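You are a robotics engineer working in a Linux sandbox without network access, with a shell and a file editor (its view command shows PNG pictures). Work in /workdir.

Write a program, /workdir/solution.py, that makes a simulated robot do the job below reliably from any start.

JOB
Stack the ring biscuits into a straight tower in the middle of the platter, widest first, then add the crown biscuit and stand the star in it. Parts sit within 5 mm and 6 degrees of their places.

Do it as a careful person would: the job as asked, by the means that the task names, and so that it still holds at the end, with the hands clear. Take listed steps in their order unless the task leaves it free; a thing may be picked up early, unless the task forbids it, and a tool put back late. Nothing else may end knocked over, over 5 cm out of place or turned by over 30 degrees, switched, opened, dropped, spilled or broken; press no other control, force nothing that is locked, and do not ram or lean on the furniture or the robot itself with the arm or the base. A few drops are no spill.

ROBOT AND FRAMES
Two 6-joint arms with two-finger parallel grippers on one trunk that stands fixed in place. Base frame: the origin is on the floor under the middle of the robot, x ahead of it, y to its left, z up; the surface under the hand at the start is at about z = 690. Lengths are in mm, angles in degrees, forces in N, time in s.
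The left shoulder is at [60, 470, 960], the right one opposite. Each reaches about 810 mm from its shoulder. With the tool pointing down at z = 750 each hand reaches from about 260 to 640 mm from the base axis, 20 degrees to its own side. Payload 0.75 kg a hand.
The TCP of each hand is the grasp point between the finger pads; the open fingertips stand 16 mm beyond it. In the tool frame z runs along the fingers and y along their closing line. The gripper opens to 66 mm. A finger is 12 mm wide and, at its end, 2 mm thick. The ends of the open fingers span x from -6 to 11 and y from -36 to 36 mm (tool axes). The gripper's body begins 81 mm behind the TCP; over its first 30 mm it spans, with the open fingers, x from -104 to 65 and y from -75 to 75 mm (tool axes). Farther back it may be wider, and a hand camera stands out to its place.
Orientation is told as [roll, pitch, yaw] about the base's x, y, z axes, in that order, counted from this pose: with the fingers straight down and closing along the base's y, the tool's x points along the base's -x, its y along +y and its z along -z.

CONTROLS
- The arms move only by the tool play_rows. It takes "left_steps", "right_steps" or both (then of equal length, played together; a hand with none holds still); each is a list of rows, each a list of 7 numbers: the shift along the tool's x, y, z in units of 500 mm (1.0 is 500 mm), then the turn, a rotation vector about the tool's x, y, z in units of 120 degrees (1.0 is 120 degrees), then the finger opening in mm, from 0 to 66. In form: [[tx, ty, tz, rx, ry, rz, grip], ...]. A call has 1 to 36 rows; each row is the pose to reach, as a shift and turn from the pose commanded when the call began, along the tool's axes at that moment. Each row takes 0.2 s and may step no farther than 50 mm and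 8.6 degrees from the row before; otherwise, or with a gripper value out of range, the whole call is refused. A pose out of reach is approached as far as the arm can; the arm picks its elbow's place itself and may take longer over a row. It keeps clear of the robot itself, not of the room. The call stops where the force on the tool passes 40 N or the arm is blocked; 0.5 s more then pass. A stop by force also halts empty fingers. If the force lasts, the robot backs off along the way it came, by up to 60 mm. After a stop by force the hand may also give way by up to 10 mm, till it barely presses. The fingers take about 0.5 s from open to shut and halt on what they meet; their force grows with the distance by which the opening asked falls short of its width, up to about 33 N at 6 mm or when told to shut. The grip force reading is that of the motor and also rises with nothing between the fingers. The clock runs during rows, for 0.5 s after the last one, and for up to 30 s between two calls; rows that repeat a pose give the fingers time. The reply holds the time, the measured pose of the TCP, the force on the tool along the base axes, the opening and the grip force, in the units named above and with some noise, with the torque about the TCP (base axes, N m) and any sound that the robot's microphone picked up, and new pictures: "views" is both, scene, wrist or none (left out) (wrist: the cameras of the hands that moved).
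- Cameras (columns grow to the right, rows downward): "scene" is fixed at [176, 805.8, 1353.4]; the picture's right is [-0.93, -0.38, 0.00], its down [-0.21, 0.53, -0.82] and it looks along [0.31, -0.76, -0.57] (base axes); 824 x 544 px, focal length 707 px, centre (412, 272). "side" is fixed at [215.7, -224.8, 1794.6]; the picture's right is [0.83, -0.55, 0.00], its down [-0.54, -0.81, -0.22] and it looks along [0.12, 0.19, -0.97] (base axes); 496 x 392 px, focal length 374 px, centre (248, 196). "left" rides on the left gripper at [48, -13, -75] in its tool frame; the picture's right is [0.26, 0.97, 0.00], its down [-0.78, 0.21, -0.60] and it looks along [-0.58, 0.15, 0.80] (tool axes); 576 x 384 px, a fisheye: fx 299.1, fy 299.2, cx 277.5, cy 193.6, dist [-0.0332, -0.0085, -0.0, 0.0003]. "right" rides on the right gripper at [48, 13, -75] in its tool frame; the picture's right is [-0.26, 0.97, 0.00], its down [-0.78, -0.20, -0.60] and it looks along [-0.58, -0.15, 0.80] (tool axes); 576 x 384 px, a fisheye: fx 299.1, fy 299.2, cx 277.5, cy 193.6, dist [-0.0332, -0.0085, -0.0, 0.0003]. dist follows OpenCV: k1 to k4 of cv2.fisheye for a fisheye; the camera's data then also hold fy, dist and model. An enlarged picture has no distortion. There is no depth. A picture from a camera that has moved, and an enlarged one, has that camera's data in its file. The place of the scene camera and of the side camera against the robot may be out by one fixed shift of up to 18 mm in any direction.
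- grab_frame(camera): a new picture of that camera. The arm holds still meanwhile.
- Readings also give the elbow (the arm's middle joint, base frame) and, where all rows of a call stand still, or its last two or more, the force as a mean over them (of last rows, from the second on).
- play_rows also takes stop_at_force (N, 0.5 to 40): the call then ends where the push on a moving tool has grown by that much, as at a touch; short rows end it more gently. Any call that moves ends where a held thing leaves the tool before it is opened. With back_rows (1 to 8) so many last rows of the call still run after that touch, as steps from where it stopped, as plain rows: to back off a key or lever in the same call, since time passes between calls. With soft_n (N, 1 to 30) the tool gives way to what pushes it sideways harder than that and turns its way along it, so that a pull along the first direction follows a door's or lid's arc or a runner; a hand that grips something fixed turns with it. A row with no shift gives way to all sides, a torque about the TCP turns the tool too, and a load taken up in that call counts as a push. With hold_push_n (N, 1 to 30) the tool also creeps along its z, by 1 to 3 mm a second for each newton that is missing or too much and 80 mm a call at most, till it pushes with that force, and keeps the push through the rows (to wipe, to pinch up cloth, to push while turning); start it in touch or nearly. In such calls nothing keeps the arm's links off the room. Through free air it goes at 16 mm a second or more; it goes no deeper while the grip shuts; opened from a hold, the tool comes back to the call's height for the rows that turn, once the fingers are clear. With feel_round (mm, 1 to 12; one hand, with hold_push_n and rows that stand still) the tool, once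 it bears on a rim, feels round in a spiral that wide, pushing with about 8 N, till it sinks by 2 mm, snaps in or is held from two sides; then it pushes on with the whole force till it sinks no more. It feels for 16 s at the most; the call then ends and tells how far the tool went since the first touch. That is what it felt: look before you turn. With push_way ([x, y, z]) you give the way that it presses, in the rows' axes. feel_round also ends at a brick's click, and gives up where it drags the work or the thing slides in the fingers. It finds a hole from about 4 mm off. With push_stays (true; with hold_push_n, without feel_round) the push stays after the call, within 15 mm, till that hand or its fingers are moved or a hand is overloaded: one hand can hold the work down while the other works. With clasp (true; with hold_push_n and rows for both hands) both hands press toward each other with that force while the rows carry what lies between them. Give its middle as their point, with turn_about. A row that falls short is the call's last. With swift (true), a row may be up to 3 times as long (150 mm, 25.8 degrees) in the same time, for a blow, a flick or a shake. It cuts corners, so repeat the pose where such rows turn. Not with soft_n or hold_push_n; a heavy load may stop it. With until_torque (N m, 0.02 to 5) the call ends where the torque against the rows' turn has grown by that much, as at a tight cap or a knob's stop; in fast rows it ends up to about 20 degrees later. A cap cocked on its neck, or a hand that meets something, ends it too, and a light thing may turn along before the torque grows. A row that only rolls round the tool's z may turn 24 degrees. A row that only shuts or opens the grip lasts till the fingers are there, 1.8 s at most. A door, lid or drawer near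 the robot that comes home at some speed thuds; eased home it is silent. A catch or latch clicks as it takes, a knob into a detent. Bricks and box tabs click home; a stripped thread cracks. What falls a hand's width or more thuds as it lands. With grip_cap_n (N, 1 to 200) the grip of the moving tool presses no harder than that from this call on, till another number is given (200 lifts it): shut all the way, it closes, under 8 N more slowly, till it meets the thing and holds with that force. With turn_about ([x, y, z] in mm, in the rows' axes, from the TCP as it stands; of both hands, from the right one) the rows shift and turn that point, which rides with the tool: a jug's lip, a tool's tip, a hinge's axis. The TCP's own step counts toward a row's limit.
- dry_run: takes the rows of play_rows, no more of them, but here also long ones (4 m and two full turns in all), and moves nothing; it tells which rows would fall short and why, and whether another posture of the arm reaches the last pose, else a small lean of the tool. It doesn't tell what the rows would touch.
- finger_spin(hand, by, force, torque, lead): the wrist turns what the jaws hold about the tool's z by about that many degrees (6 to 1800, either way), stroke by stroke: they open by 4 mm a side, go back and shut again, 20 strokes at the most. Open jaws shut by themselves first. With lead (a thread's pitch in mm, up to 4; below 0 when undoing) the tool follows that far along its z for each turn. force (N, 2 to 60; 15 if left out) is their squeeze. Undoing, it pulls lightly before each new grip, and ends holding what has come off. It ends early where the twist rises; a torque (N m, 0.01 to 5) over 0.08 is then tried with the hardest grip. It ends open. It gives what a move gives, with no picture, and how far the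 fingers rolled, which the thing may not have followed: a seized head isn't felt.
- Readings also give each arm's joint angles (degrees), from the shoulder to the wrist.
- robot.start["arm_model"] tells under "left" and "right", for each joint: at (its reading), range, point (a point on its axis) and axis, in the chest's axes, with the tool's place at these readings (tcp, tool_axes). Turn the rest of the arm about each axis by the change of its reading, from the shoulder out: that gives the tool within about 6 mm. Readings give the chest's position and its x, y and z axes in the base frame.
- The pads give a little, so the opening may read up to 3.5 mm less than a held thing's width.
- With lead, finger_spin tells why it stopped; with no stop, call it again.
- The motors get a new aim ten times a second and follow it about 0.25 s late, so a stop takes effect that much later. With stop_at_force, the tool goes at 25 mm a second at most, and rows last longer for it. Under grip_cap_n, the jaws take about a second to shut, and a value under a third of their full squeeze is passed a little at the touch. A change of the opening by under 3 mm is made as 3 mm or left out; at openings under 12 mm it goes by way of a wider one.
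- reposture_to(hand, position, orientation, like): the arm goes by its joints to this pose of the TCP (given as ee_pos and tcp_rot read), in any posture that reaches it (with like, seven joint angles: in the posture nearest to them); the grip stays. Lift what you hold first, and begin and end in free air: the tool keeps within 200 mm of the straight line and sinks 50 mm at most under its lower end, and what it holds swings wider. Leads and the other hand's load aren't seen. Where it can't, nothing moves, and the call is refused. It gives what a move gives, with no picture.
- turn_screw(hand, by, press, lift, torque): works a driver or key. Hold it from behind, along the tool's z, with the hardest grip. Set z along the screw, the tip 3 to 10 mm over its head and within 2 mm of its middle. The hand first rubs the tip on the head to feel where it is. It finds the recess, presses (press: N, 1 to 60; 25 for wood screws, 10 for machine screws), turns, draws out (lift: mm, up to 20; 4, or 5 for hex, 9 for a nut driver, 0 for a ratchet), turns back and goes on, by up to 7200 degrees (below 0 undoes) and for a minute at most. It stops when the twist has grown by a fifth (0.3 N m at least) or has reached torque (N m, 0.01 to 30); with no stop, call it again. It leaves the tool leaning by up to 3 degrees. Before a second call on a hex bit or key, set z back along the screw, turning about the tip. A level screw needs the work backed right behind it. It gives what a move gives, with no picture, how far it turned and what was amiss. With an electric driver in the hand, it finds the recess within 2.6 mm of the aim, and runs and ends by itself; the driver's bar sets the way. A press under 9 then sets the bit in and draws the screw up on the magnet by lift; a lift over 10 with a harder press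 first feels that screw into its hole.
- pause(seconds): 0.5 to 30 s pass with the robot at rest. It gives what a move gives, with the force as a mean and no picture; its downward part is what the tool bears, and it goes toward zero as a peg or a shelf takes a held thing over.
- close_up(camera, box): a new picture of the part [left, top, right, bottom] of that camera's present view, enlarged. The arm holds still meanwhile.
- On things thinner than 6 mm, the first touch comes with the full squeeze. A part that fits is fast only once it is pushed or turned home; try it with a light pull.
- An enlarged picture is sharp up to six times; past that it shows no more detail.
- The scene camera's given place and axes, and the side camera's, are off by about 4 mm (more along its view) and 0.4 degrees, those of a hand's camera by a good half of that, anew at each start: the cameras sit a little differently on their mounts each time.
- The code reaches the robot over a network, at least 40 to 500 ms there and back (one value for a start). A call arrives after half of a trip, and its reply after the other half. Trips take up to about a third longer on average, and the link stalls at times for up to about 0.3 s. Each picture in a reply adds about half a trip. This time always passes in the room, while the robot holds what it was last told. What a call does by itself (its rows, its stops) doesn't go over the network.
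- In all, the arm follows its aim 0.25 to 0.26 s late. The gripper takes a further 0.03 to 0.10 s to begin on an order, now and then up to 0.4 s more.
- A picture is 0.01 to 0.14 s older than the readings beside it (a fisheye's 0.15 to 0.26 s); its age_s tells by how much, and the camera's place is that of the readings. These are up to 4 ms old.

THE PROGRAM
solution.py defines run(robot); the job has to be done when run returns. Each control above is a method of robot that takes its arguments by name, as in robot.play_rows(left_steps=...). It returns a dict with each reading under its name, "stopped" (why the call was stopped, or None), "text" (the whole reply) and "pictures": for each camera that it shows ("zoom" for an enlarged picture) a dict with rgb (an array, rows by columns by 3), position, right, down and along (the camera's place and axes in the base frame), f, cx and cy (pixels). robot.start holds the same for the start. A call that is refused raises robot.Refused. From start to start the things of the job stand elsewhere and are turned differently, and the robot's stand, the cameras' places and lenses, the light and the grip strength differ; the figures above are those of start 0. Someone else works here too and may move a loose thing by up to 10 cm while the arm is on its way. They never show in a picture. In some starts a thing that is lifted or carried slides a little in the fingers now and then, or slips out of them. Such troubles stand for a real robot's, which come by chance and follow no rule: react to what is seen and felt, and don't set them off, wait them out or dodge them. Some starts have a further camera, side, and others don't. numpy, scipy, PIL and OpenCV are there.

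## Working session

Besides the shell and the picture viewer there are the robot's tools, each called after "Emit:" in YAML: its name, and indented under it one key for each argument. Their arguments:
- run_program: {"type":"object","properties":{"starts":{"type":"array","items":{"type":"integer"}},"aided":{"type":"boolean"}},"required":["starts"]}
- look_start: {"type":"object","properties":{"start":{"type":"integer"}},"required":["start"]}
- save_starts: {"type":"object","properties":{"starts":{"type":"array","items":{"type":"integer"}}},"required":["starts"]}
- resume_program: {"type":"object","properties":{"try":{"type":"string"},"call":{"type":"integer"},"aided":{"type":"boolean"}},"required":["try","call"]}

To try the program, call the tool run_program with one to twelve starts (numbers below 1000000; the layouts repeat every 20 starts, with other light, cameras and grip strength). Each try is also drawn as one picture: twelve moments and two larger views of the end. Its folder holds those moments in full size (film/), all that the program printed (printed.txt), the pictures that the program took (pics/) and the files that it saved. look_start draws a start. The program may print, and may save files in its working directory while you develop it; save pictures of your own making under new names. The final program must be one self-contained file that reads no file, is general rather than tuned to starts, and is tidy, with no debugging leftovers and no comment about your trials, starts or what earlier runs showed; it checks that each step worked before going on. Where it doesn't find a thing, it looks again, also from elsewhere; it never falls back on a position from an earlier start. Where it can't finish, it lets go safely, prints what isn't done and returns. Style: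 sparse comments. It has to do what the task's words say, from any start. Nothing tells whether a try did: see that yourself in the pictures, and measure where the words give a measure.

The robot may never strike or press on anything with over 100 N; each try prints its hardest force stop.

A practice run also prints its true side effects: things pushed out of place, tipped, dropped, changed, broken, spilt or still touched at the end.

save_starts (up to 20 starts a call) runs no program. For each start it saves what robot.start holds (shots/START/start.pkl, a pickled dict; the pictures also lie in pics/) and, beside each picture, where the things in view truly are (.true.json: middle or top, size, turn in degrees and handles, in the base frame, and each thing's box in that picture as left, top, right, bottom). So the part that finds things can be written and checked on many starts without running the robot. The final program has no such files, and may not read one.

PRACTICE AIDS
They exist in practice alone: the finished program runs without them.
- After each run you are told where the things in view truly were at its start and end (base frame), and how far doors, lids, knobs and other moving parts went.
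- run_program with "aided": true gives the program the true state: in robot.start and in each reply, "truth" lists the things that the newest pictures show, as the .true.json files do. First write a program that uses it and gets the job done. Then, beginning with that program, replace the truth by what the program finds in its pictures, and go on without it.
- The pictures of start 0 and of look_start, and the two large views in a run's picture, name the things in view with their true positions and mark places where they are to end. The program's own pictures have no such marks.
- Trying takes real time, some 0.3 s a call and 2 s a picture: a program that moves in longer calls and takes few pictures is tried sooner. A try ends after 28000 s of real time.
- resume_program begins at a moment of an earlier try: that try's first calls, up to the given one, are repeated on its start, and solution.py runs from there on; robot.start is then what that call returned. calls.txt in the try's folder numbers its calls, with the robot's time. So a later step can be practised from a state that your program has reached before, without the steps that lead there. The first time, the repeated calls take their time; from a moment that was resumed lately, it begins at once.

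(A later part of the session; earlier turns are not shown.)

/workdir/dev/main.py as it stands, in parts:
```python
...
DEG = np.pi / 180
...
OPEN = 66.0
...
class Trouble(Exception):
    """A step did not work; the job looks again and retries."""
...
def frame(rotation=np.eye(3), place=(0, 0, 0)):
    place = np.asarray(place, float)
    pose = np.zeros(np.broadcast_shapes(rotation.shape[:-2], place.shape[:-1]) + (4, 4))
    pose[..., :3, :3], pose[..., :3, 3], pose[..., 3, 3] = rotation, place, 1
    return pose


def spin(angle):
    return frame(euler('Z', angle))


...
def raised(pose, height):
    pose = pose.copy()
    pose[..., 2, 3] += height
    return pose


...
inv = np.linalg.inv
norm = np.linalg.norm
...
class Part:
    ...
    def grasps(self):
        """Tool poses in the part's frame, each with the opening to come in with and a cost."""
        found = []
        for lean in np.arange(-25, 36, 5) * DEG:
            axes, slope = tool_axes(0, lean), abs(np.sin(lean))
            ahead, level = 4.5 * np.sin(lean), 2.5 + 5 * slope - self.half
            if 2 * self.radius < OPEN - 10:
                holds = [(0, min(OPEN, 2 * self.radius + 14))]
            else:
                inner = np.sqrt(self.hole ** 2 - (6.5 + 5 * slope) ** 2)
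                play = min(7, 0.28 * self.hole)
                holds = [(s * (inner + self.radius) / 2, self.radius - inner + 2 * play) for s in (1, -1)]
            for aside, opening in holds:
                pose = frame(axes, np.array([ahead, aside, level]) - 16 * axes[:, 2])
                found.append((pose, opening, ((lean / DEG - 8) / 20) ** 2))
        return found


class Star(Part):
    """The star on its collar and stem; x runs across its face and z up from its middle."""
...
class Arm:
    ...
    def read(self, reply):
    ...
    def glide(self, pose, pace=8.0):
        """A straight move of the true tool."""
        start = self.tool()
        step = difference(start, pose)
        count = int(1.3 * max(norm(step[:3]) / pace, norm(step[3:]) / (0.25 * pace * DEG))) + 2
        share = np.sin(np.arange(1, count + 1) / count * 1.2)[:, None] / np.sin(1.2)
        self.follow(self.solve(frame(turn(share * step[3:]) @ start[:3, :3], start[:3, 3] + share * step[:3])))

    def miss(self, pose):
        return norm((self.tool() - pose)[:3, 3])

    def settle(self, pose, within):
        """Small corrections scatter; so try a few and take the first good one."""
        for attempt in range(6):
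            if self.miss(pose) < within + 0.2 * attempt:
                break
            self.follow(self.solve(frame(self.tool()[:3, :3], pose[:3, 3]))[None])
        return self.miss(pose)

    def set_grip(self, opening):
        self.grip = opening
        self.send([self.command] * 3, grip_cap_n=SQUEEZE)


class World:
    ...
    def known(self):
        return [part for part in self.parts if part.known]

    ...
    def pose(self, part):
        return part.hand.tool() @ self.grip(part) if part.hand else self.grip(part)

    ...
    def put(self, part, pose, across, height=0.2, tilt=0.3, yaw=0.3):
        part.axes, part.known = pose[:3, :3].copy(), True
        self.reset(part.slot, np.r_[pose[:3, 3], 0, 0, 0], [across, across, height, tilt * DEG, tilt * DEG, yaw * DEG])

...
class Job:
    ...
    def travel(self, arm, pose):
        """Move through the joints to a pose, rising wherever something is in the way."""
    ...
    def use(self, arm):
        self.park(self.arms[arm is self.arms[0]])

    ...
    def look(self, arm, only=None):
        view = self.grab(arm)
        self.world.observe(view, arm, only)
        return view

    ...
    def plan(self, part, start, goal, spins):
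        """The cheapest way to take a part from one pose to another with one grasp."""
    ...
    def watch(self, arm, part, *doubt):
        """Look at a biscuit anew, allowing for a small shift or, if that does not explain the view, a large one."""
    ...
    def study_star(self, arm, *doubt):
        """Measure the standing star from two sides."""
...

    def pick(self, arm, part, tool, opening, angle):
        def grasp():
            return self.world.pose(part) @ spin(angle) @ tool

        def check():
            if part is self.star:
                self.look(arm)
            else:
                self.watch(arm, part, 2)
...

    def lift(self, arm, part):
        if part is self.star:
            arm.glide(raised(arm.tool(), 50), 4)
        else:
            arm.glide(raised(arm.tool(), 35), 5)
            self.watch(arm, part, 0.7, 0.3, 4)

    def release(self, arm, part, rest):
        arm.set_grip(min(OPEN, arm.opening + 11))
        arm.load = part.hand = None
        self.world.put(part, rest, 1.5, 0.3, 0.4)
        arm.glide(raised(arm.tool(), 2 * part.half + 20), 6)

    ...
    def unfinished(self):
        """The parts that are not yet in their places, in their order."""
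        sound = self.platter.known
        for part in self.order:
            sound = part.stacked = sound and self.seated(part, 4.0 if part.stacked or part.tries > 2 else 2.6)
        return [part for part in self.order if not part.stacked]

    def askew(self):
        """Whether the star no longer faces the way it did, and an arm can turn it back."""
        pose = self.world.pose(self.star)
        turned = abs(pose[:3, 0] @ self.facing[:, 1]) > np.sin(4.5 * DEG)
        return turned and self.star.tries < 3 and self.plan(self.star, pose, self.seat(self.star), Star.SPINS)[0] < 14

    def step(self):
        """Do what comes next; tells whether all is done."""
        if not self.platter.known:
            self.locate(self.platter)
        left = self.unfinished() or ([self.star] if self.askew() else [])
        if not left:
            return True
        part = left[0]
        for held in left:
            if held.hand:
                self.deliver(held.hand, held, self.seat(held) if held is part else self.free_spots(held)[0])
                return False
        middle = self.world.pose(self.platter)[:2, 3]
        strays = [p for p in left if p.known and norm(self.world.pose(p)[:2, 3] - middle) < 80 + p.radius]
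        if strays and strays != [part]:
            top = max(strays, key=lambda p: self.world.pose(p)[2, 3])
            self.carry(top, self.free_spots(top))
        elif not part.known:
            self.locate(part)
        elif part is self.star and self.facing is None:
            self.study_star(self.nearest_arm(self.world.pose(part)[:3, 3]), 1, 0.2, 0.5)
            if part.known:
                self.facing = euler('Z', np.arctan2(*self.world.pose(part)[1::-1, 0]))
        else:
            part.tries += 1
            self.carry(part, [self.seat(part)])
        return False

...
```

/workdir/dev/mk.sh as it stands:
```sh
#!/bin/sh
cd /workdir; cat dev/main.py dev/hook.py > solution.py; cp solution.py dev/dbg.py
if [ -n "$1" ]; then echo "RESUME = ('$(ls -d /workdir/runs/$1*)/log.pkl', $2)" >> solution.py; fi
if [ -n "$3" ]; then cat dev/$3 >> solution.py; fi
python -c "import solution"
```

View /workdir/runs/017_start32/film.png

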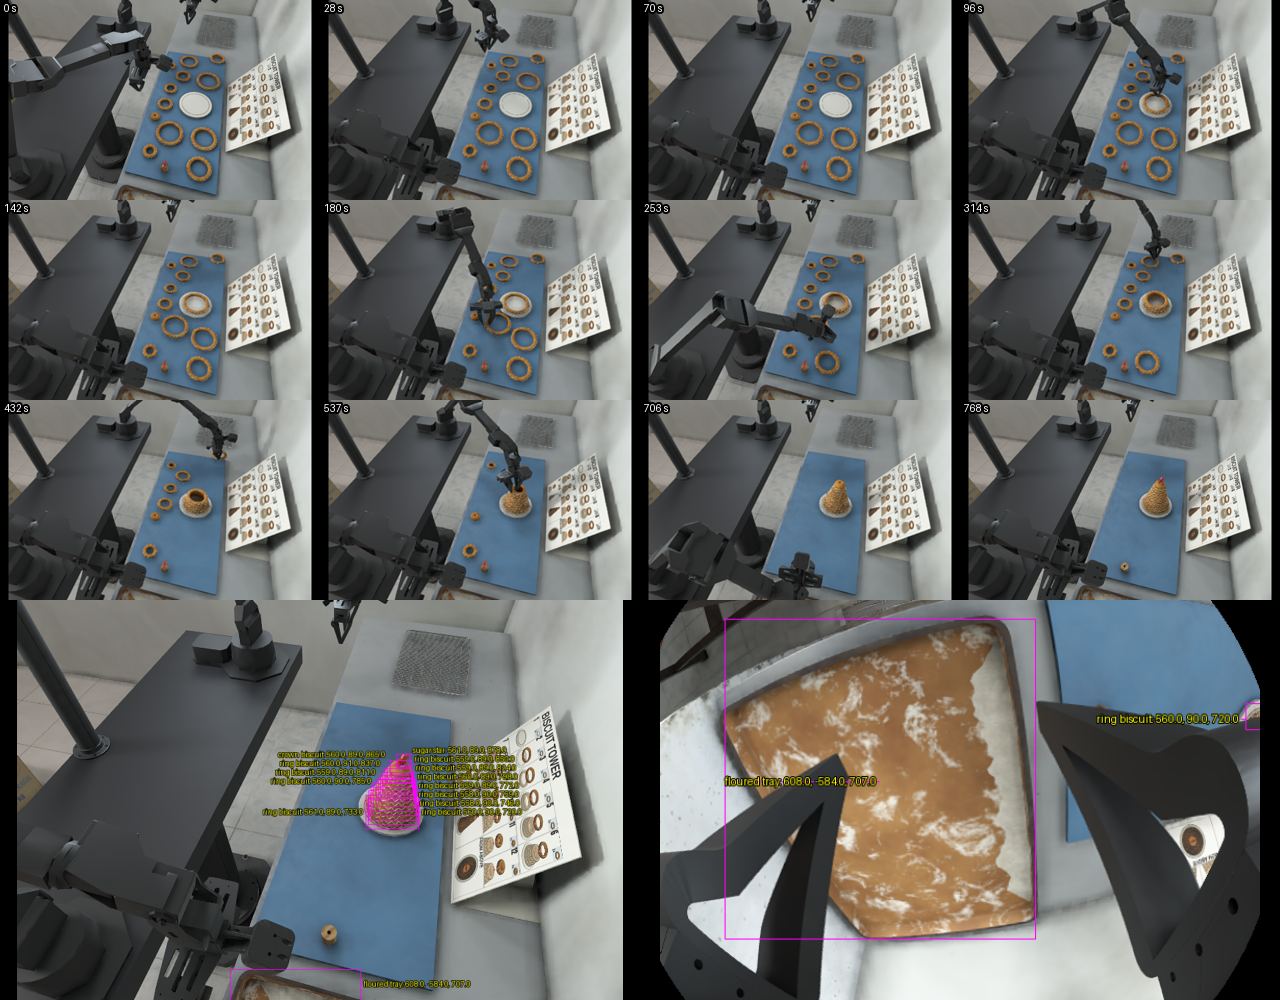

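```bash
cd /workdir; for r in 017_start22 017_start32; do grep -B7 -A12 "TROUBLE" runs/$r/dbg.txt | cut -c1-230; echo ======; done
```

```text
[ 81   146s]   grip right 0 14.7 9.7
[ 82   149s]   glide right [-2.9 -1.2 -4.5 -0.4  0.8  0. ] [ 0.8 -0.2 -3.6]
[ 83   149s]   look right cam [ 0.   0.1 -0.   0.  -0.   0. ] + [] - [] [('ring 3', array([ 0.8, -1.3,  0.8]))] 
[ 83   149s]   watch ring 3 [211.3  98.9  61.1] [ 572.  -255.3  737.8] [-0.3  0.7] true ([571.0, -253.0, 739.0], 1, -10.0)
[ 83   149s] PICKED ring 3
[ 83   149s]     ring 3 known [ 572.  -255.3  737.8] tilt 0.8 ('true', [571.0, -253.0, 739.0], 1, [732.0, 747.0])
[ 84   153s]   reply play_rows stopped in row 12 (right hand): the held thing left the tool; the commanded pose is now the measured one {'stopped in row 12 (right hand)': 'the held thing left the tool; the commanded pose is now th
[ 84   153s] TROUBLE the right arm stopped: stopped in row 12 (right hand): the held thing left the tool; the commanded pose is now the measured one
[ 85   154s]   grip right 11 10.9 0.1
[ 86   157s]   glide right [ 0.3  1.  -2.8  0.1  0.2  0. ] [ 2.3  2.2 -3.1]
[ 88   160s]   travel right [ 445.3 -111.1  853.6] [ 0.1  1.3 -0.4  0.1  0.1  0.2]
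[ 89   160s]   look right cam [-0.   0.1 -0.   0.1  0.1 -0. ] + [] - [] [] 
[ 90   164s]   travel right [ 493.5 -124.7  864.8] [ 0.3 -0.7  0.3 -0.1 -0.1 -0.1]
[ 91   164s]   look right cam [-0.6 -0.2 -0.5 -0.1 -0.   0.2] + ['ring 3'] - [] [] 
[ 91   164s] PLAN ring 3 0.4 right lean 15 aside -51 open 30 spin -20 to [511.1 -61.9 746.5]
[ 92   170s]   travel right [ 521.9 -166.2  792.2] [ 0.   1.   4.9  0.2 -0.7  0.2]
[ 93   170s]   look right cam [-0.1 -0.   0.1 -0.  -0.  -0. ] + [] - [] [] 
[ 93   170s]   watch ring 3 [311.6  95.   94.4] [ 541.1 -117.4  735.9] [ 13.7 -23.5] true ([539.0, -116.0, 736.0], 29, -7.0)
[ 94   173s]   glide right [ 0.4  1.1  1.4 -0.  -0.1  0.2] [-6.6 -2.9  2.5]
[ 95   173s]   look right cam [-0.1 -0.1  0.1  0.  -0.   0. ] + [] - [] [] 
======
[ 82   157s]   grip left 0 15.4 11.1
[ 83   160s]   glide left [-0.9  1.  -3.9  0.4  0.3 -0. ] [ 4.3 -5.9 -2.9]
[ 84   160s]   look left cam [-0.1  0.1 -0.1  0.  -0.   0. ] + [] - [] [('ring 2', array([-0.9,  1.7,  0.9]))] 
[ 84   160s]   watch ring 2 [202.6  96.7  88.9] [481.1 -62.9 738.6] [-0.1 -0.5] true ([481.0, -65.0, 740.0], 1, -40.0)
[ 84   160s] PICKED ring 2
[ 84   160s]     ring 2 known [481.1 -62.9 738.6] tilt 0.5 ('true', [481.0, -65.0, 740.0], 1, [732.0, 747.0])
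[ 85   162s]   reply play_rows stopped in row 5 (left hand): the held thing left the tool; the commanded pose is now the measured one {'stopped in row 5 (left hand)': 'the held thing left the tool; the commanded pose is now the me
[ 85   162s] TROUBLE the left arm stopped: stopped in row 5 (left hand): the held thing left the tool; the commanded pose is now the measured one
[ 86   164s]   grip left 11 11.0 0.0
[ 87   166s]   glide left [-0.5  0.2 -2.5  0.3  0.3 -0. ] [ 1.1 -1.1 -3.6]
[ 89   170s]   travel left [444.2  30.1 855.5] [ 1.2 -1.1  1.3 -0.2 -0.1  0.2]
[ 90   170s]   look left cam [ 0.3  0.1 -0.5 -0.  -0.  -0. ] + ['ring 2'] - [] [] 
[ 90   170s] PLAN ring 2 1.8 left lean 30 aside -55 open 30 spin -70 to [560.7  91.2 733.5]
[ 91   174s]   travel left [438.3 -58.5 781. ] [ 1.8  0.   0.2  0.  -0.2  0.1]
[ 92   174s]   look left cam [-0.1  0.4  0.5 -0.  -0.1  0.1] + [] - [] [] 
[ 92   174s]   watch ring 2 [379.   99.5  88.9] [491.9 -44.6 708.5] [0.1 0.1] true ([492.0, -47.0, 708.0], 0, -41.0)
[ 93   176s]   glide left [ 1.7 -2.2  4.5 -0.7 -0.4 -0. ] [0.4 0.2 2. ]
[ 94   176s]   look left cam [-0.3 -0.2  0.4  0.   0.   0. ] + [] - [] [] 
[ 94   176s]   watch ring 2 [297.8  95.6  94.4] [492.  -44.9 708.5] [0.2 0. ] true ([492.0, -47.0, 708.0], 0, -41.0)
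[ 95   178s]   settle left [ 0.9 -0.3  1.5 -0.6 -0.6  0.1] [ 3.1 -3.2 -0.7]
--
[113   215s]   watch ring 3 [260.4 100.   55.6] [623.4 -99.9 708.1] [-0.2  0.1] true ([624.0, -100.0, 708.0], 0, -10.0)
[114   217s]   glide right [-0.2  2.4 -0.1  0.4 -0.1  0.2] [-3.8 -3.6  2.6]
[115   217s]   look right cam [ 0.2 -0.3 -0.   0.   0.  -0. ] + [] - [] [] 
[115   217s]   watch ring 3 [217.2  98.7  66.7] [ 623.4 -100.1  708.1] [-0.1  0.1] true ([624.0, -100.0, 708.0], 0, -10.0)
[115   217s]   settle right [-0.   2.3 -0.1  0.4 -0.1  0.2] [-3.8 -3.6  2.6]
[116   220s]   glide right [ 0.2  2.1 -0.7  0.2  0.   0.3] [-4.5 -3.2  2.6]
[122   227s]   settle right [-2.4  1.9 -0.4  0.9  0.3  1.6] [-5.4 -3.6  2.7]
[122   227s] TROUBLE the fingers did not get round ring 3
[123   229s]   glide right [-0.2  1.  -0.9  0.2 -0.   0.2] [ 7.3  5.3 -4.4]
[124   230s] PLAN ring 3 inf
[124   230s] PLAN ring 3 3.3 right lean 35 aside -51 open 30 spin 10 to [486.9 -69.1 708.5]
[124   230s] PLAN ring 3 3.6 left lean 35 aside 51 open 30 spin -30 to [560.7  91.2 746.5]
[124   230s] PLAN ring 3 3.7 right lean 35 aside -51 open 30 spin 10 to [ 456.9 -109.1  708.5]
[124   230s] PLAN ring 3 inf
[124   230s] PLAN ring 3 2.9 right lean 35 aside -51 open 30 spin 10 to [537.  -79.1 708.5]
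[124   230s] PLAN ring 3 inf
[124   230s] PLAN ring 3 3.5 right lean 35 aside -51 open 30 spin 10 to [ 506.9 -119.1  708.5]
[124   230s] PLAN ring 3 inf
[124   230s] PLAN ring 3 2.7 right lean 35 aside 51 open 30 spin 50 to [587.  -79.1 708.5]
[124   230s] PLAN ring 3 inf
======
```

```bash
cd /workdir; cp dev/main.py dev/main_v3.py; python - <<'E'
import re
s=open('dev/main.py').read()
s=s.replace("for lean in np.arange(-25, 36, 5) * DEG:","for lean in np.arange(-35, 36, 5) * DEG:")
old=s[s.index("    def pick(self, arm"):s.index("    def lift(self")]
new='''    def close_on(self, arm, part, grasp, opening):
        """Come down on a part and shut the fingers; grasp() gives the tool's pose as it is best known."""
        def check():
            if part is self.star:
                self.look(arm)
            else:
                self.watch(arm, part, 2)
            if not part.known or norm(grasp()[:3, 3] - planned[:3, 3]) > 12:
                raise Trouble(f'{part.name} has moved')

        planned = grasp()
        self.use(arm)
        arm.grip = OPEN
        self.travel(arm, raised(planned, 60))
        check()
        arm.grip = opening
        arm.glide(raised(grasp(), 2 * part.half + 1), 12)
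        check()
        arm.settle(raised(grasp(), 2 * part.half + 1), 2.5)
        arm.glide(grasp(), 4)
        if arm.miss(grasp()) > 4.5 or arm.settle(grasp(), 0.8 if part is self.star else 1.5) > 2.5:
            raise Trouble(f'the fingers did not get round {part.name}')
        arm.set_grip(0)
        if arm.opening < 2.5:
            raise Trouble(f'missed {part.name}')

    def pick(self, arm, part, tool, opening, angle):
        self.close_on(arm, part, lambda: self.world.pose(part) @ spin(angle) @ tool, opening)
        grip = inv(arm.tool()) @ self.world.pose(part) @ spin(angle)
        arm.load, part.hand, part.stacked = part, arm, False
        self.world.put(part, grip, 0.5, 0.5, 0.5, 0.5)

    def square(self):
        """Turn the standing star to face the way it did, by shutting the fingers on its faces."""
        def wanted():
            return frame(self.facing, self.world.pose(self.star)[:3, 3])

        turned = np.arcsin(min(1, abs(self.world.pose(self.star)[:3, 0] @ self.facing[:, 1])))
        if not 4.5 * DEG < turned < 60 * DEG or self.star.tries > 3:
            return False
        cost, *way = self.plan(self.star, wanted(), wanted(), Star.SPINS)
        if cost > 20:
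            return False
        arm, tool, opening, angle, _ = way
        self.star.tries += 1
        self.close_on(arm, self.star, lambda: wanted() @ spin(angle) @ tool, opening + 20)
        self.release(arm, self.star, wanted())
        self.study_star(arm, 1, 1, 5)
        return True

'''
s=s.replace(old,new)
old=s[s.index("    def askew(self)"):s.index("    def step(self)")]
s=s.replace(old,'')
s=s.replace("""        left = self.unfinished() or ([self.star] if self.askew() else [])
        if not left:
            return True
""","""        left = self.unfinished()
        if not left:
            return not self.square()
""")
open('dev/main.py','w').write(s)
E
sh dev/mk.sh; cd dev; python pt.py 2 5 4;  python pt.py 4 5 4
```

```text
5 [410.  35.] l1 r0 r0 l1 r0 l0 l0 l0 l0 r3 l4 r6 r3 keep 0 turn 1 3s
4 [402. -63.] l1 r0 r0 l1 r0 l0 l1 r1 r1 r2 l8 r5 r2 keep 0 turn 1 3s
5 [407.  35.] l1 r1 r0 l0 r0 l0 l0 l0 l0 r4 l5 r6 r3 keep 1 turn 1 3s
4 [404. -61.] l1 r0 r0 l1 r0 l1 r1 l3 l1 r2 l6 r7 r2 keep 0 turn 1 3s
```

Emit:
run_program:
  starts: [24,25,36,38,29,31,26,27]
  aided: true

```text
start 24: the program ran to its end; ended at 643 s after 348 calls; force stops 0; side effects: none; picture: runs/018_start24/film.png
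truly, at the start (base frame, mm): ring biscuit middle [459.0, 130.0, 708.0], turned -90.0 degrees; ring biscuit middle [314.0, -260.0, 708.0], turned -50.0 degrees; ring biscuit middle [474.0, -250.0, 708.0], turned -10.0 degrees; ring biscuit middle [387.0, 300.0, 708.0], turned -30.0 degrees; ring biscuit middle [469.0, -395.0, 708.0], turned 70.0 degrees; ring biscuit middle [544.0, 315.0, 708.0], turned 160.0 degrees; ring biscuit middle [309.0, 135.0, 708.0], turned 150.0 degrees; ring biscuit middle [254.0, -95.0, 708.0], turned -170.0 degrees; ring biscuit middle [259.0, 20.0, 708.0], turned -130.0 degrees; ring biscuit middle [249.0, -370.0, 708.0], turned -90.0 degrees; ring biscuit middle [224.0, 210.0, 708.0], turned -50.0 degrees; crown biscuit middle [224.0, -185.0, 711.0], turned -90.0 degrees; sugar star middle [329.0, -430.0, 737.0], turned -90.0 degrees; cake platter middle [409.0, -60.0, 708.0], turned -90.0 degrees; long blue board middle [359.0, -60.0, 712.0], turned -90.0 degrees; tower leaflet middle [671.0, -59.0, 823.0], turned -91.0 degrees
truly, at the end (base frame, mm): ring biscuit middle [407.0, -59.0, 720.0], turned -71.0 degrees; ring biscuit middle [409.0, -60.0, 733.0], turned -40.0 degrees; ring biscuit middle [409.0, -60.0, 746.0], turned 18.0 degrees; ring biscuit middle [409.0, -60.0, 759.0], turned -141.0 degrees; ring biscuit middle [408.0, -61.0, 772.0], turned 109.0 degrees; ring biscuit middle [409.0, -60.0, 785.0], turned 81.0 degrees; ring biscuit middle [409.0, -61.0, 798.0], turned 151.0 degrees; ring biscuit middle [408.0, -60.0, 811.0], turned 161.0 degrees; ring biscuit middle [410.0, -59.0, 824.0], turned 171.0 degrees; ring biscuit middle [408.0, -61.0, 837.0], turned -133.0 degrees; ring biscuit middle [409.0, -61.0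, 850.0], turned 30.0 degrees; crown biscuit middle [408.0, -62.0, 865.0], turned -109.0 degrees; sugar star middle [408.0, -63.0, 878.0], turned 90.0 degrees; cooling rack middle [470.0, 700.0, 699.0], turned -92.0 degrees; floured tray middle [464.0, -713.0, 707.0], turned -93.0 degrees
[ 44    77s] TROUBLE ring 1 has moved
[ 48    83s] TROUBLE ring 1 has moved
[348   643s] END cpu 27

start 25: the program ran to its end; ended at 436 s after 247 calls; force stops 0; side effects: none; picture: runs/018_start25/film.png
truly, at the start (base frame, mm): ring biscuit middle [459.0, 230.0, 708.0], turned -90.0 degrees; ring biscuit middle [314.0, -160.0, 708.0], turned -50.0 degrees; ring biscuit middle [474.0, -150.0, 708.0], turned -10.0 degrees; ring biscuit middle [354.0, 404.0, 708.0], turned 87.0 degrees; ring biscuit middle [469.0, -295.0, 708.0], turned 70.0 degrees; ring biscuit middle [492.0, 458.0, 708.0], turned -88.0 degrees; ring biscuit middle [309.0, 235.0, 708.0], turned 150.0 degrees; ring biscuit middle [254.0, 5.0, 708.0], turned -170.0 degrees; ring biscuit middle [259.0, 120.0, 708.0], turned -130.0 degrees; ring biscuit middle [249.0, -270.0, 708.0], turned -90.0 degrees; ring biscuit middle [224.0, 310.0, 708.0], turned -50.0 degrees; crown biscuit middle [224.0, -85.0, 711.0], turned -90.0 degrees; sugar star middle [329.0, -330.0, 737.0], turned -90.0 degrees; cake platter middle [409.0, 40.0, 708.0], turned -90.0 degrees; long blue board middle [359.0, 40.0, 712.0], turned -90.0 degrees; tower leaflet middle [671.0, 77.0, 823.0], turned -90.0 degrees
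truly, at the end (base frame, mm): ring biscuit middle [409.0, 41.0, 720.0], turned -120.0 degrees; ring biscuit middle [410.0, 42.0, 733.0], turned -99.0 degrees; ring biscuit middle [410.0, 41.0, 746.0], turned -9.0 degrees; ring biscuit middle [409.0, 40.0, 759.0], turned 77.0 degrees; ring biscuit middle [409.0, 40.0, 772.0], turned 137.0 degrees; ring biscuit middle [408.0, 40.0, 785.0], turned -128.0 degrees; ring biscuit middle [408.0, 40.0, 798.0], turned 121.0 degrees; ring biscuit middle [408.0, 39.0, 811.0], turned -170.0 degrees; ring biscuit middle [408.0, 40.0, 824.0], turned -99.0 degrees; ring biscuit middle [409.0, 40.0, 837.0], turned 70.0 degrees; ring biscuit middle [409.0, 39.0, 850.0], turned 160.0 degrees; crown biscuit middle [224.0, -85.0, 711.0], turned -90.0 degrees; sugar star middle [329.0, -330.0, 737.0], turned -90.0 degrees; floured tray middle [467.0, -612.0, 707.0], turned -87.0 degrees
Not done: crown is out of reach
[247   436s] END cpu 19

start 36: the program ran to its end; ended at 129 s after 63 calls; force stops 0; side effects: none; picture: runs/018_start36/film.png
truly, at the start (base frame, mm): ring biscuit middle [609.0, 230.0, 708.0], turned -90.0 degrees; ring biscuit middle [464.0, -160.0, 708.0], turned -50.0 degrees; ring biscuit middle [624.0, -150.0, 708.0], turned -10.0 degrees; ring biscuit middle [474.0, 375.0, 708.0], turned 30.0 degrees; ring biscuit middle [619.0, -295.0, 708.0], turned 70.0 degrees; ring biscuit middle [641.0, 398.0, 708.0], turned -171.0 degrees; ring biscuit middle [459.0, 235.0, 708.0], turned 150.0 degrees; ring biscuit middle [404.0, 5.0, 708.0], turned -170.0 degrees; ring biscuit middle [409.0, 120.0, 708.0], turned -130.0 degrees; ring biscuit middle [399.0, -270.0, 708.0], turned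 -90.0 degrees; ring biscuit middle [374.0, 310.0, 708.0], turned -50.0 degrees; crown biscuit middle [374.0, -85.0, 711.0], turned -90.0 degrees; sugar star middle [479.0, -330.0, 737.0], turned -90.0 degrees; long blue board middle [509.0, 40.0, 712.0], turned -90.0 degrees; cake platter middle [559.0, 40.0, 708.0], turned -90.0 degrees
truly, at the end (base frame, mm): ring biscuit middle [558.0, 40.0, 720.0], turned -70.0 degrees; ring biscuit middle [464.0, -191.0, 708.0], turned -50.0 degrees; ring biscuit middle [624.0, -150.0, 708.0], turned -10.0 degrees; ring biscuit middle [474.0, 375.0, 708.0], turned 30.0 degrees; ring biscuit middle [619.0, -295.0, 708.0], turned 70.0 degrees; ring biscuit middle [641.0, 398.0, 708.0], turned -171.0 degrees; ring biscuit middle [459.0, 235.0, 708.0], turned 150.0 degrees; ring biscuit middle [404.0, 5.0, 708.0], turned -170.0 degrees; ring biscuit middle [409.0, 120.0, 708.0], turned -130.0 degrees; ring biscuit middle [399.0, -270.0, 708.0], turned -90.0 degrees; ring biscuit middle [374.0, 310.0, 708.0], turned -50.0 degrees; crown biscuit middle [374.0, -85.0, 711.0], turned -90.0 degrees; sugar star middle [479.0, -330.0, 737.0], turned -90.0 degrees; floured tray middle [608.0, -612.0, 707.0], turned -90.0 degrees
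[ 60   117s] TROUBLE ring 2 has moved
Not done: ring 2 is out of reach
[ 63   128s] END cpu 13

start 38: the program ran to its end; ended at 1350 s after 640 calls; force stops 0; side effects: none; picture: runs/018_start38/film.png
truly, at the start (base frame, mm): ring biscuit middle [559.0, 280.0, 708.0], turned -90.0 degrees; ring biscuit middle [414.0, -110.0, 708.0], turned -50.0 degrees; ring biscuit middle [574.0, -100.0, 708.0], turned -10.0 degrees; ring biscuit middle [398.0, 493.0, 708.0], turned 150.0 degrees; ring biscuit middle [569.0, -245.0, 708.0], turned 70.0 degrees; ring biscuit middle [589.0, 506.0, 708.0], turned -129.0 degrees; ring biscuit middle [422.0, 279.0, 708.0], turned -94.0 degrees; ring biscuit middle [354.0, 55.0, 708.0], turned -170.0 degrees; ring biscuit middle [359.0, 170.0, 708.0], turned -130.0 degrees; ring biscuit middle [349.0, -220.0, 708.0], turned -90.0 degrees; ring biscuit middle [324.0, 360.0, 708.0], turned -50.0 degrees; crown biscuit middle [324.0, -35.0, 711.0], turned -90.0 degrees; sugar star middle [429.0, -280.0, 737.0], turned -90.0 degrees; long blue board middle [459.0, 90.0, 712.0], turned -90.0 degrees; cake platter middle [509.0, 90.0, 708.0], turned -90.0 degrees; tower leaflet middle [760.0, 90.0, 823.0], turned -90.0 degrees
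truly, at the end (base frame, mm): ring biscuit middle [509.0, 90.0, 720.0], turned -100.0 degrees; ring biscuit middle [509.0, 90.0, 733.0], turned 0.0 degrees; ring biscuit middle [509.0, 90.0, 746.0], turned 31.0 degrees; ring biscuit middle [509.0, 90.0, 759.0], turned 50.0 degrees; ring biscuit middle [510.0, 89.0, 772.0], turned 137.0 degrees; ring biscuit middle [509.0, 89.0, 785.0], turned -161.0 degrees; ring biscuit middle [389.0, -107.0, 708.0], turned -163.0 degrees; ring biscuit middle [284.0, -132.0, 708.0], turned 170.0 degrees; ring biscuit middle [327.0, 144.0, 708.0], turned -73.0 degrees; ring biscuit middle [325.0, 49.0, 708.0], turned -43.0 degrees; ring biscuit middle [401.0, -11.0, 708.0], turned -169.0 degrees; crown biscuit middle [309.0, -48.0, 711.0], turned -90.0 degrees; sugar star middle [429.0, -280.0, 737.0], turned -88.0 degrees; floured tray middle [565.0, -585.0, 707.0], turned -90.0 degrees
[ 85   169s] TROUBLE ring 3 has moved
[ 93   187s] TROUBLE ring 3 has moved
[101   205s] TROUBLE ring 3 has moved
Not done: ring 6 is nowhere to be seen
[640  1350s] END cpu 87

start 29: the program ran to its end; ended at 607 s after 332 calls; force stops 0; side effects: none; picture: runs/018_start29/film.png
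truly, at the start (base frame, mm): ring biscuit middle [509.0, 130.0, 708.0], turned -90.0 degrees; ring biscuit middle [364.0, -260.0, 708.0], turned -50.0 degrees; ring biscuit middle [524.0, -250.0, 708.0], turned -10.0 degrees; ring biscuit middle [374.0, 275.0, 708.0], turned 30.0 degrees; ring biscuit middle [519.0, -395.0, 708.0], turned 70.0 degrees; ring biscuit middle [619.0, 271.0, 705.0], turned -102.0 degrees; ring biscuit middle [359.0, 135.0, 708.0], turned 150.0 degrees; ring biscuit middle [304.0, -95.0, 708.0], turned -170.0 degrees; ring biscuit middle [309.0, 20.0, 708.0], turned -130.0 degrees; ring biscuit middle [299.0, -370.0, 708.0], turned -90.0 degrees; ring biscuit middle [274.0, 210.0, 708.0], turned -50.0 degrees; crown biscuit middle [274.0, -185.0, 711.0], turned -90.0 degrees; sugar star middle [379.0, -430.0, 737.0], turned -90.0 degrees; long blue board middle [409.0, -60.0, 712.0], turned -90.0 degrees; cake platter middle [459.0, -60.0, 708.0], turned -90.0 degrees; tower leaflet middle [710.0, -60.0, 823.0], turned -90.0 degrees
truly, at the end (base frame, mm): ring biscuit middle [460.0, -60.0, 720.0], turned -69.0 degrees; ring biscuit middle [458.0, -61.0, 733.0], turned -60.0 degrees; ring biscuit middle [458.0, -61.0, 746.0], turned 11.0 degrees; ring biscuit middle [459.0, -60.0, 759.0], turned -90.0 degrees; ring biscuit middle [459.0, -61.0, 772.0], turned 89.0 degrees; ring biscuit middle [459.0, -60.0, 785.0], turned -140.0 degrees; ring biscuit middle [459.0, -59.0, 798.0], turned 84.0 degrees; ring biscuit middle [460.0, -60.0, 811.0], turned 161.0 degrees; ring biscuit middle [458.0, -61.0, 824.0], turned -137.0 degrees; ring biscuit middle [459.0, -60.0, 837.0], turned 38.0 degrees; ring biscuit middle [460.0, -60.0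, 850.0], turned 50.0 degrees; crown biscuit middle [460.0, -61.0, 865.0], turned -90.0 degrees; sugar star middle [459.0, -61.0, 878.0], turned -90.0 degrees; cooling rack middle [520.0, 700.0, 699.0], turned -92.0 degrees; floured tray middle [505.0, -721.0, 707.0], turned -91.0 degrees
[158   280s] TROUBLE ring 6 has moved
[332   607s] END cpu 24

start 31: the program ran to its end; ended at 699 s after 319 calls; force stops 0; side effects: none; picture: runs/018_start31/film.png
truly, at the start (base frame, mm): ring biscuit middle [509.0, 280.0, 708.0], turned -90.0 degrees; ring biscuit middle [364.0, -110.0, 708.0], turned -50.0 degrees; ring biscuit middle [524.0, -100.0, 708.0], turned -10.0 degrees; ring biscuit middle [374.0, 425.0, 708.0], turned 30.0 degrees; ring biscuit middle [519.0, -245.0, 708.0], turned 70.0 degrees; ring biscuit middle [606.0, 438.0, 707.0], turned -177.0 degrees; ring biscuit middle [359.0, 285.0, 708.0], turned 150.0 degrees; ring biscuit middle [304.0, 55.0, 708.0], turned -170.0 degrees; ring biscuit middle [309.0, 170.0, 708.0], turned -130.0 degrees; ring biscuit middle [299.0, -220.0, 708.0], turned -90.0 degrees; ring biscuit middle [274.0, 360.0, 708.0], turned -50.0 degrees; crown biscuit middle [274.0, -35.0, 711.0], turned -90.0 degrees; sugar star middle [379.0, -280.0, 737.0], turned -90.0 degrees; long blue board middle [409.0, 90.0, 712.0], turned -90.0 degrees; cake platter middle [459.0, 90.0, 708.0], turned -90.0 degrees
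truly, at the end (base frame, mm): ring biscuit middle [460.0, 91.0, 720.0], turned -110.0 degrees; ring biscuit middle [459.0, 90.0, 733.0], turned -82.0 degrees; ring biscuit middle [459.0, 88.0, 746.0], turned -41.0 degrees; ring biscuit middle [459.0, 90.0, 759.0], turned 19.0 degrees; ring biscuit middle [459.0, 91.0, 772.0], turned 33.0 degrees; ring biscuit middle [458.0, 90.0, 785.0], turned 73.0 degrees; ring biscuit middle [458.0, 91.0, 798.0], turned 150.0 degrees; ring biscuit middle [459.0, 89.0, 811.0], turned -148.0 degrees; ring biscuit middle [458.0, 89.0, 824.0], turned -138.0 degrees; ring biscuit middle [458.0, 90.0, 837.0], turned 112.0 degrees; ring biscuit middle [459.0, 89.0, 850.0], turned 7.0 degrees; crown biscuit middle [459.0, 89.0, 865.0], turned -11.0 degrees; sugar star middle [459.0, 89.0, 878.0], turned 89.0 degrees; floured tray middle [514.0, -562.0, 707.0], turned -93.0 degrees
[ 60   128s] TROUBLE ring 2 has moved
[319   699s] END cpu 32

start 26: the program ran to its end; ended at 610 s after 350 calls; force stops 0; side effects: none; picture: runs/018_start26/film.png
truly, at the start (base frame, mm): ring biscuit middle [509.0, 130.0, 708.0], turned -90.0 degrees; ring biscuit middle [364.0, -260.0, 708.0], turned -50.0 degrees; ring biscuit middle [524.0, -250.0, 708.0], turned -10.0 degrees; ring biscuit middle [374.0, 275.0, 708.0], turned 30.0 degrees; ring biscuit middle [519.0, -395.0, 708.0], turned 70.0 degrees; ring biscuit middle [592.0, 288.0, 708.0], turned -72.0 degrees; ring biscuit middle [359.0, 135.0, 708.0], turned 150.0 degrees; ring biscuit middle [304.0, -95.0, 708.0], turned -170.0 degrees; ring biscuit middle [309.0, 20.0, 708.0], turned -130.0 degrees; ring biscuit middle [299.0, -370.0, 708.0],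 turned -90.0 degrees; ring biscuit middle [274.0, 210.0, 708.0], turned -50.0 degrees; crown biscuit middle [274.0, -185.0, 711.0], turned -90.0 degrees; sugar star middle [379.0, -430.0, 737.0], turned -90.0 degrees; long blue board middle [409.0, -60.0, 712.0], turned -90.0 degrees; cake platter middle [459.0, -60.0, 708.0], turned -90.0 degrees; tower leaflet middle [714.0, -33.0, 823.0], turned -89.0 degrees
truly, at the end (base frame, mm): ring biscuit middle [458.0, -60.0, 720.0], turned -71.0 degrees; ring biscuit middle [460.0, -61.0, 733.0], turned -10.0 degrees; ring biscuit middle [458.0, -60.0, 746.0], turned 9.0 degrees; ring biscuit middle [458.0, -59.0, 759.0], turned 99.0 degrees; ring biscuit middle [458.0, -60.0, 772.0], turned 90.0 degrees; ring biscuit middle [459.0, -60.0, 785.0], turned -130.0 degrees; ring biscuit middle [460.0, -60.0, 798.0], turned 110.0 degrees; ring biscuit middle [459.0, -59.0, 811.0], turned 150.0 degrees; ring biscuit middle [459.0, -59.0, 824.0], turned -129.0 degrees; ring biscuit middle [458.0, -60.0, 837.0], turned -131.0 degrees; ring biscuit middle [460.0, -60.0, 850.0], turned 51.0 degrees; crown biscuit middle [461.0, -61.0, 865.0], turned -80.0 degrees; sugar star middle [461.0, -61.0, 878.0], turned 89.0 degrees; cooling rack middle [520.0, 700.0, 699.0], turned -92.0 degrees; floured tray middle [506.0, -729.0, 707.0], turned -91.0 degrees
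[119   208s] TROUBLE ring 5 has moved
[123   214s] TROUBLE ring 5 has moved
[350   610s] END cpu 27

start 27: the program ran to its end; ended at 789 s after 377 calls; force stops 0; side effects: none; picture: runs/018_start27/film.png
truly, at the start (base frame, mm): ring biscuit middle [509.0, 180.0, 708.0], turned -90.0 degrees; ring biscuit middle [364.0, -210.0, 708.0], turned -50.0 degrees; ring biscuit middle [524.0, -200.0, 708.0], turned -10.0 degrees; ring biscuit middle [374.0, 325.0, 708.0], turned 30.0 degrees; ring biscuit middle [519.0, -345.0, 708.0], turned 70.0 degrees; ring biscuit middle [546.0, 336.0, 708.0], turned -152.0 degrees; ring biscuit middle [359.0, 185.0, 708.0], turned 150.0 degrees; ring biscuit middle [304.0, -45.0, 708.0], turned -170.0 degrees; ring biscuit middle [309.0, 70.0, 708.0], turned -130.0 degrees; ring biscuit middle [299.0, -320.0, 708.0], turned -90.0 degrees; ring biscuit middle [274.0, 260.0, 708.0], turned -50.0 degrees; crown biscuit middle [274.0, -135.0, 711.0], turned -90.0 degrees; sugar star middle [379.0, -380.0, 737.0], turned -90.0 degrees; long blue board middle [409.0, -10.0, 712.0], turned -90.0 degrees; cake platter middle [459.0, -10.0, 708.0], turned -90.0 degrees; tower leaflet middle [710.0, -10.0, 823.0], turned -90.0 degrees
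truly, at the end (base frame, mm): ring biscuit middle [459.0, -11.0, 720.0], turned -91.0 degrees; ring biscuit middle [458.0, -10.0, 733.0], turned -89.0 degrees; ring biscuit middle [458.0, -11.0, 746.0], turned -8.0 degrees; ring biscuit middle [458.0, -9.0, 759.0], turned -89.0 degrees; ring biscuit middle [458.0, -9.0, 772.0], turned 84.0 degrees; ring biscuit middle [457.0, -11.0, 785.0], turned 150.0 degrees; ring biscuit middle [458.0, -11.0, 798.0], turned 82.0 degrees; ring biscuit middle [460.0, -10.0, 811.0], turned 163.0 degrees; ring biscuit middle [458.0, -11.0, 824.0], turned -160.0 degrees; ring biscuit middle [460.0, -11.0, 837.0], turned 28.0 degrees; ring biscuit middle [459.0, -10.0, 850.0], turned 19.0 degrees; crown biscuit middle [460.0, -11.0, 865.0], turned -51.0 degrees; sugar star middle [460.0, -11.0, 878.0], turned 89.0 degrees; floured tray middle [513.0, -674.0, 707.0], turned -87.0 degrees; cooling rack middle [520.0, 750.0, 699.0], turned -92.0 degrees
[ 42    87s] TROUBLE ring 1 has moved
[135   287s] TROUBLE the right arm stopped: stopped in row 8 (right hand): the held thing left the tool; the commanded pose is now the measured one
[377   789s] END cpu 30
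```

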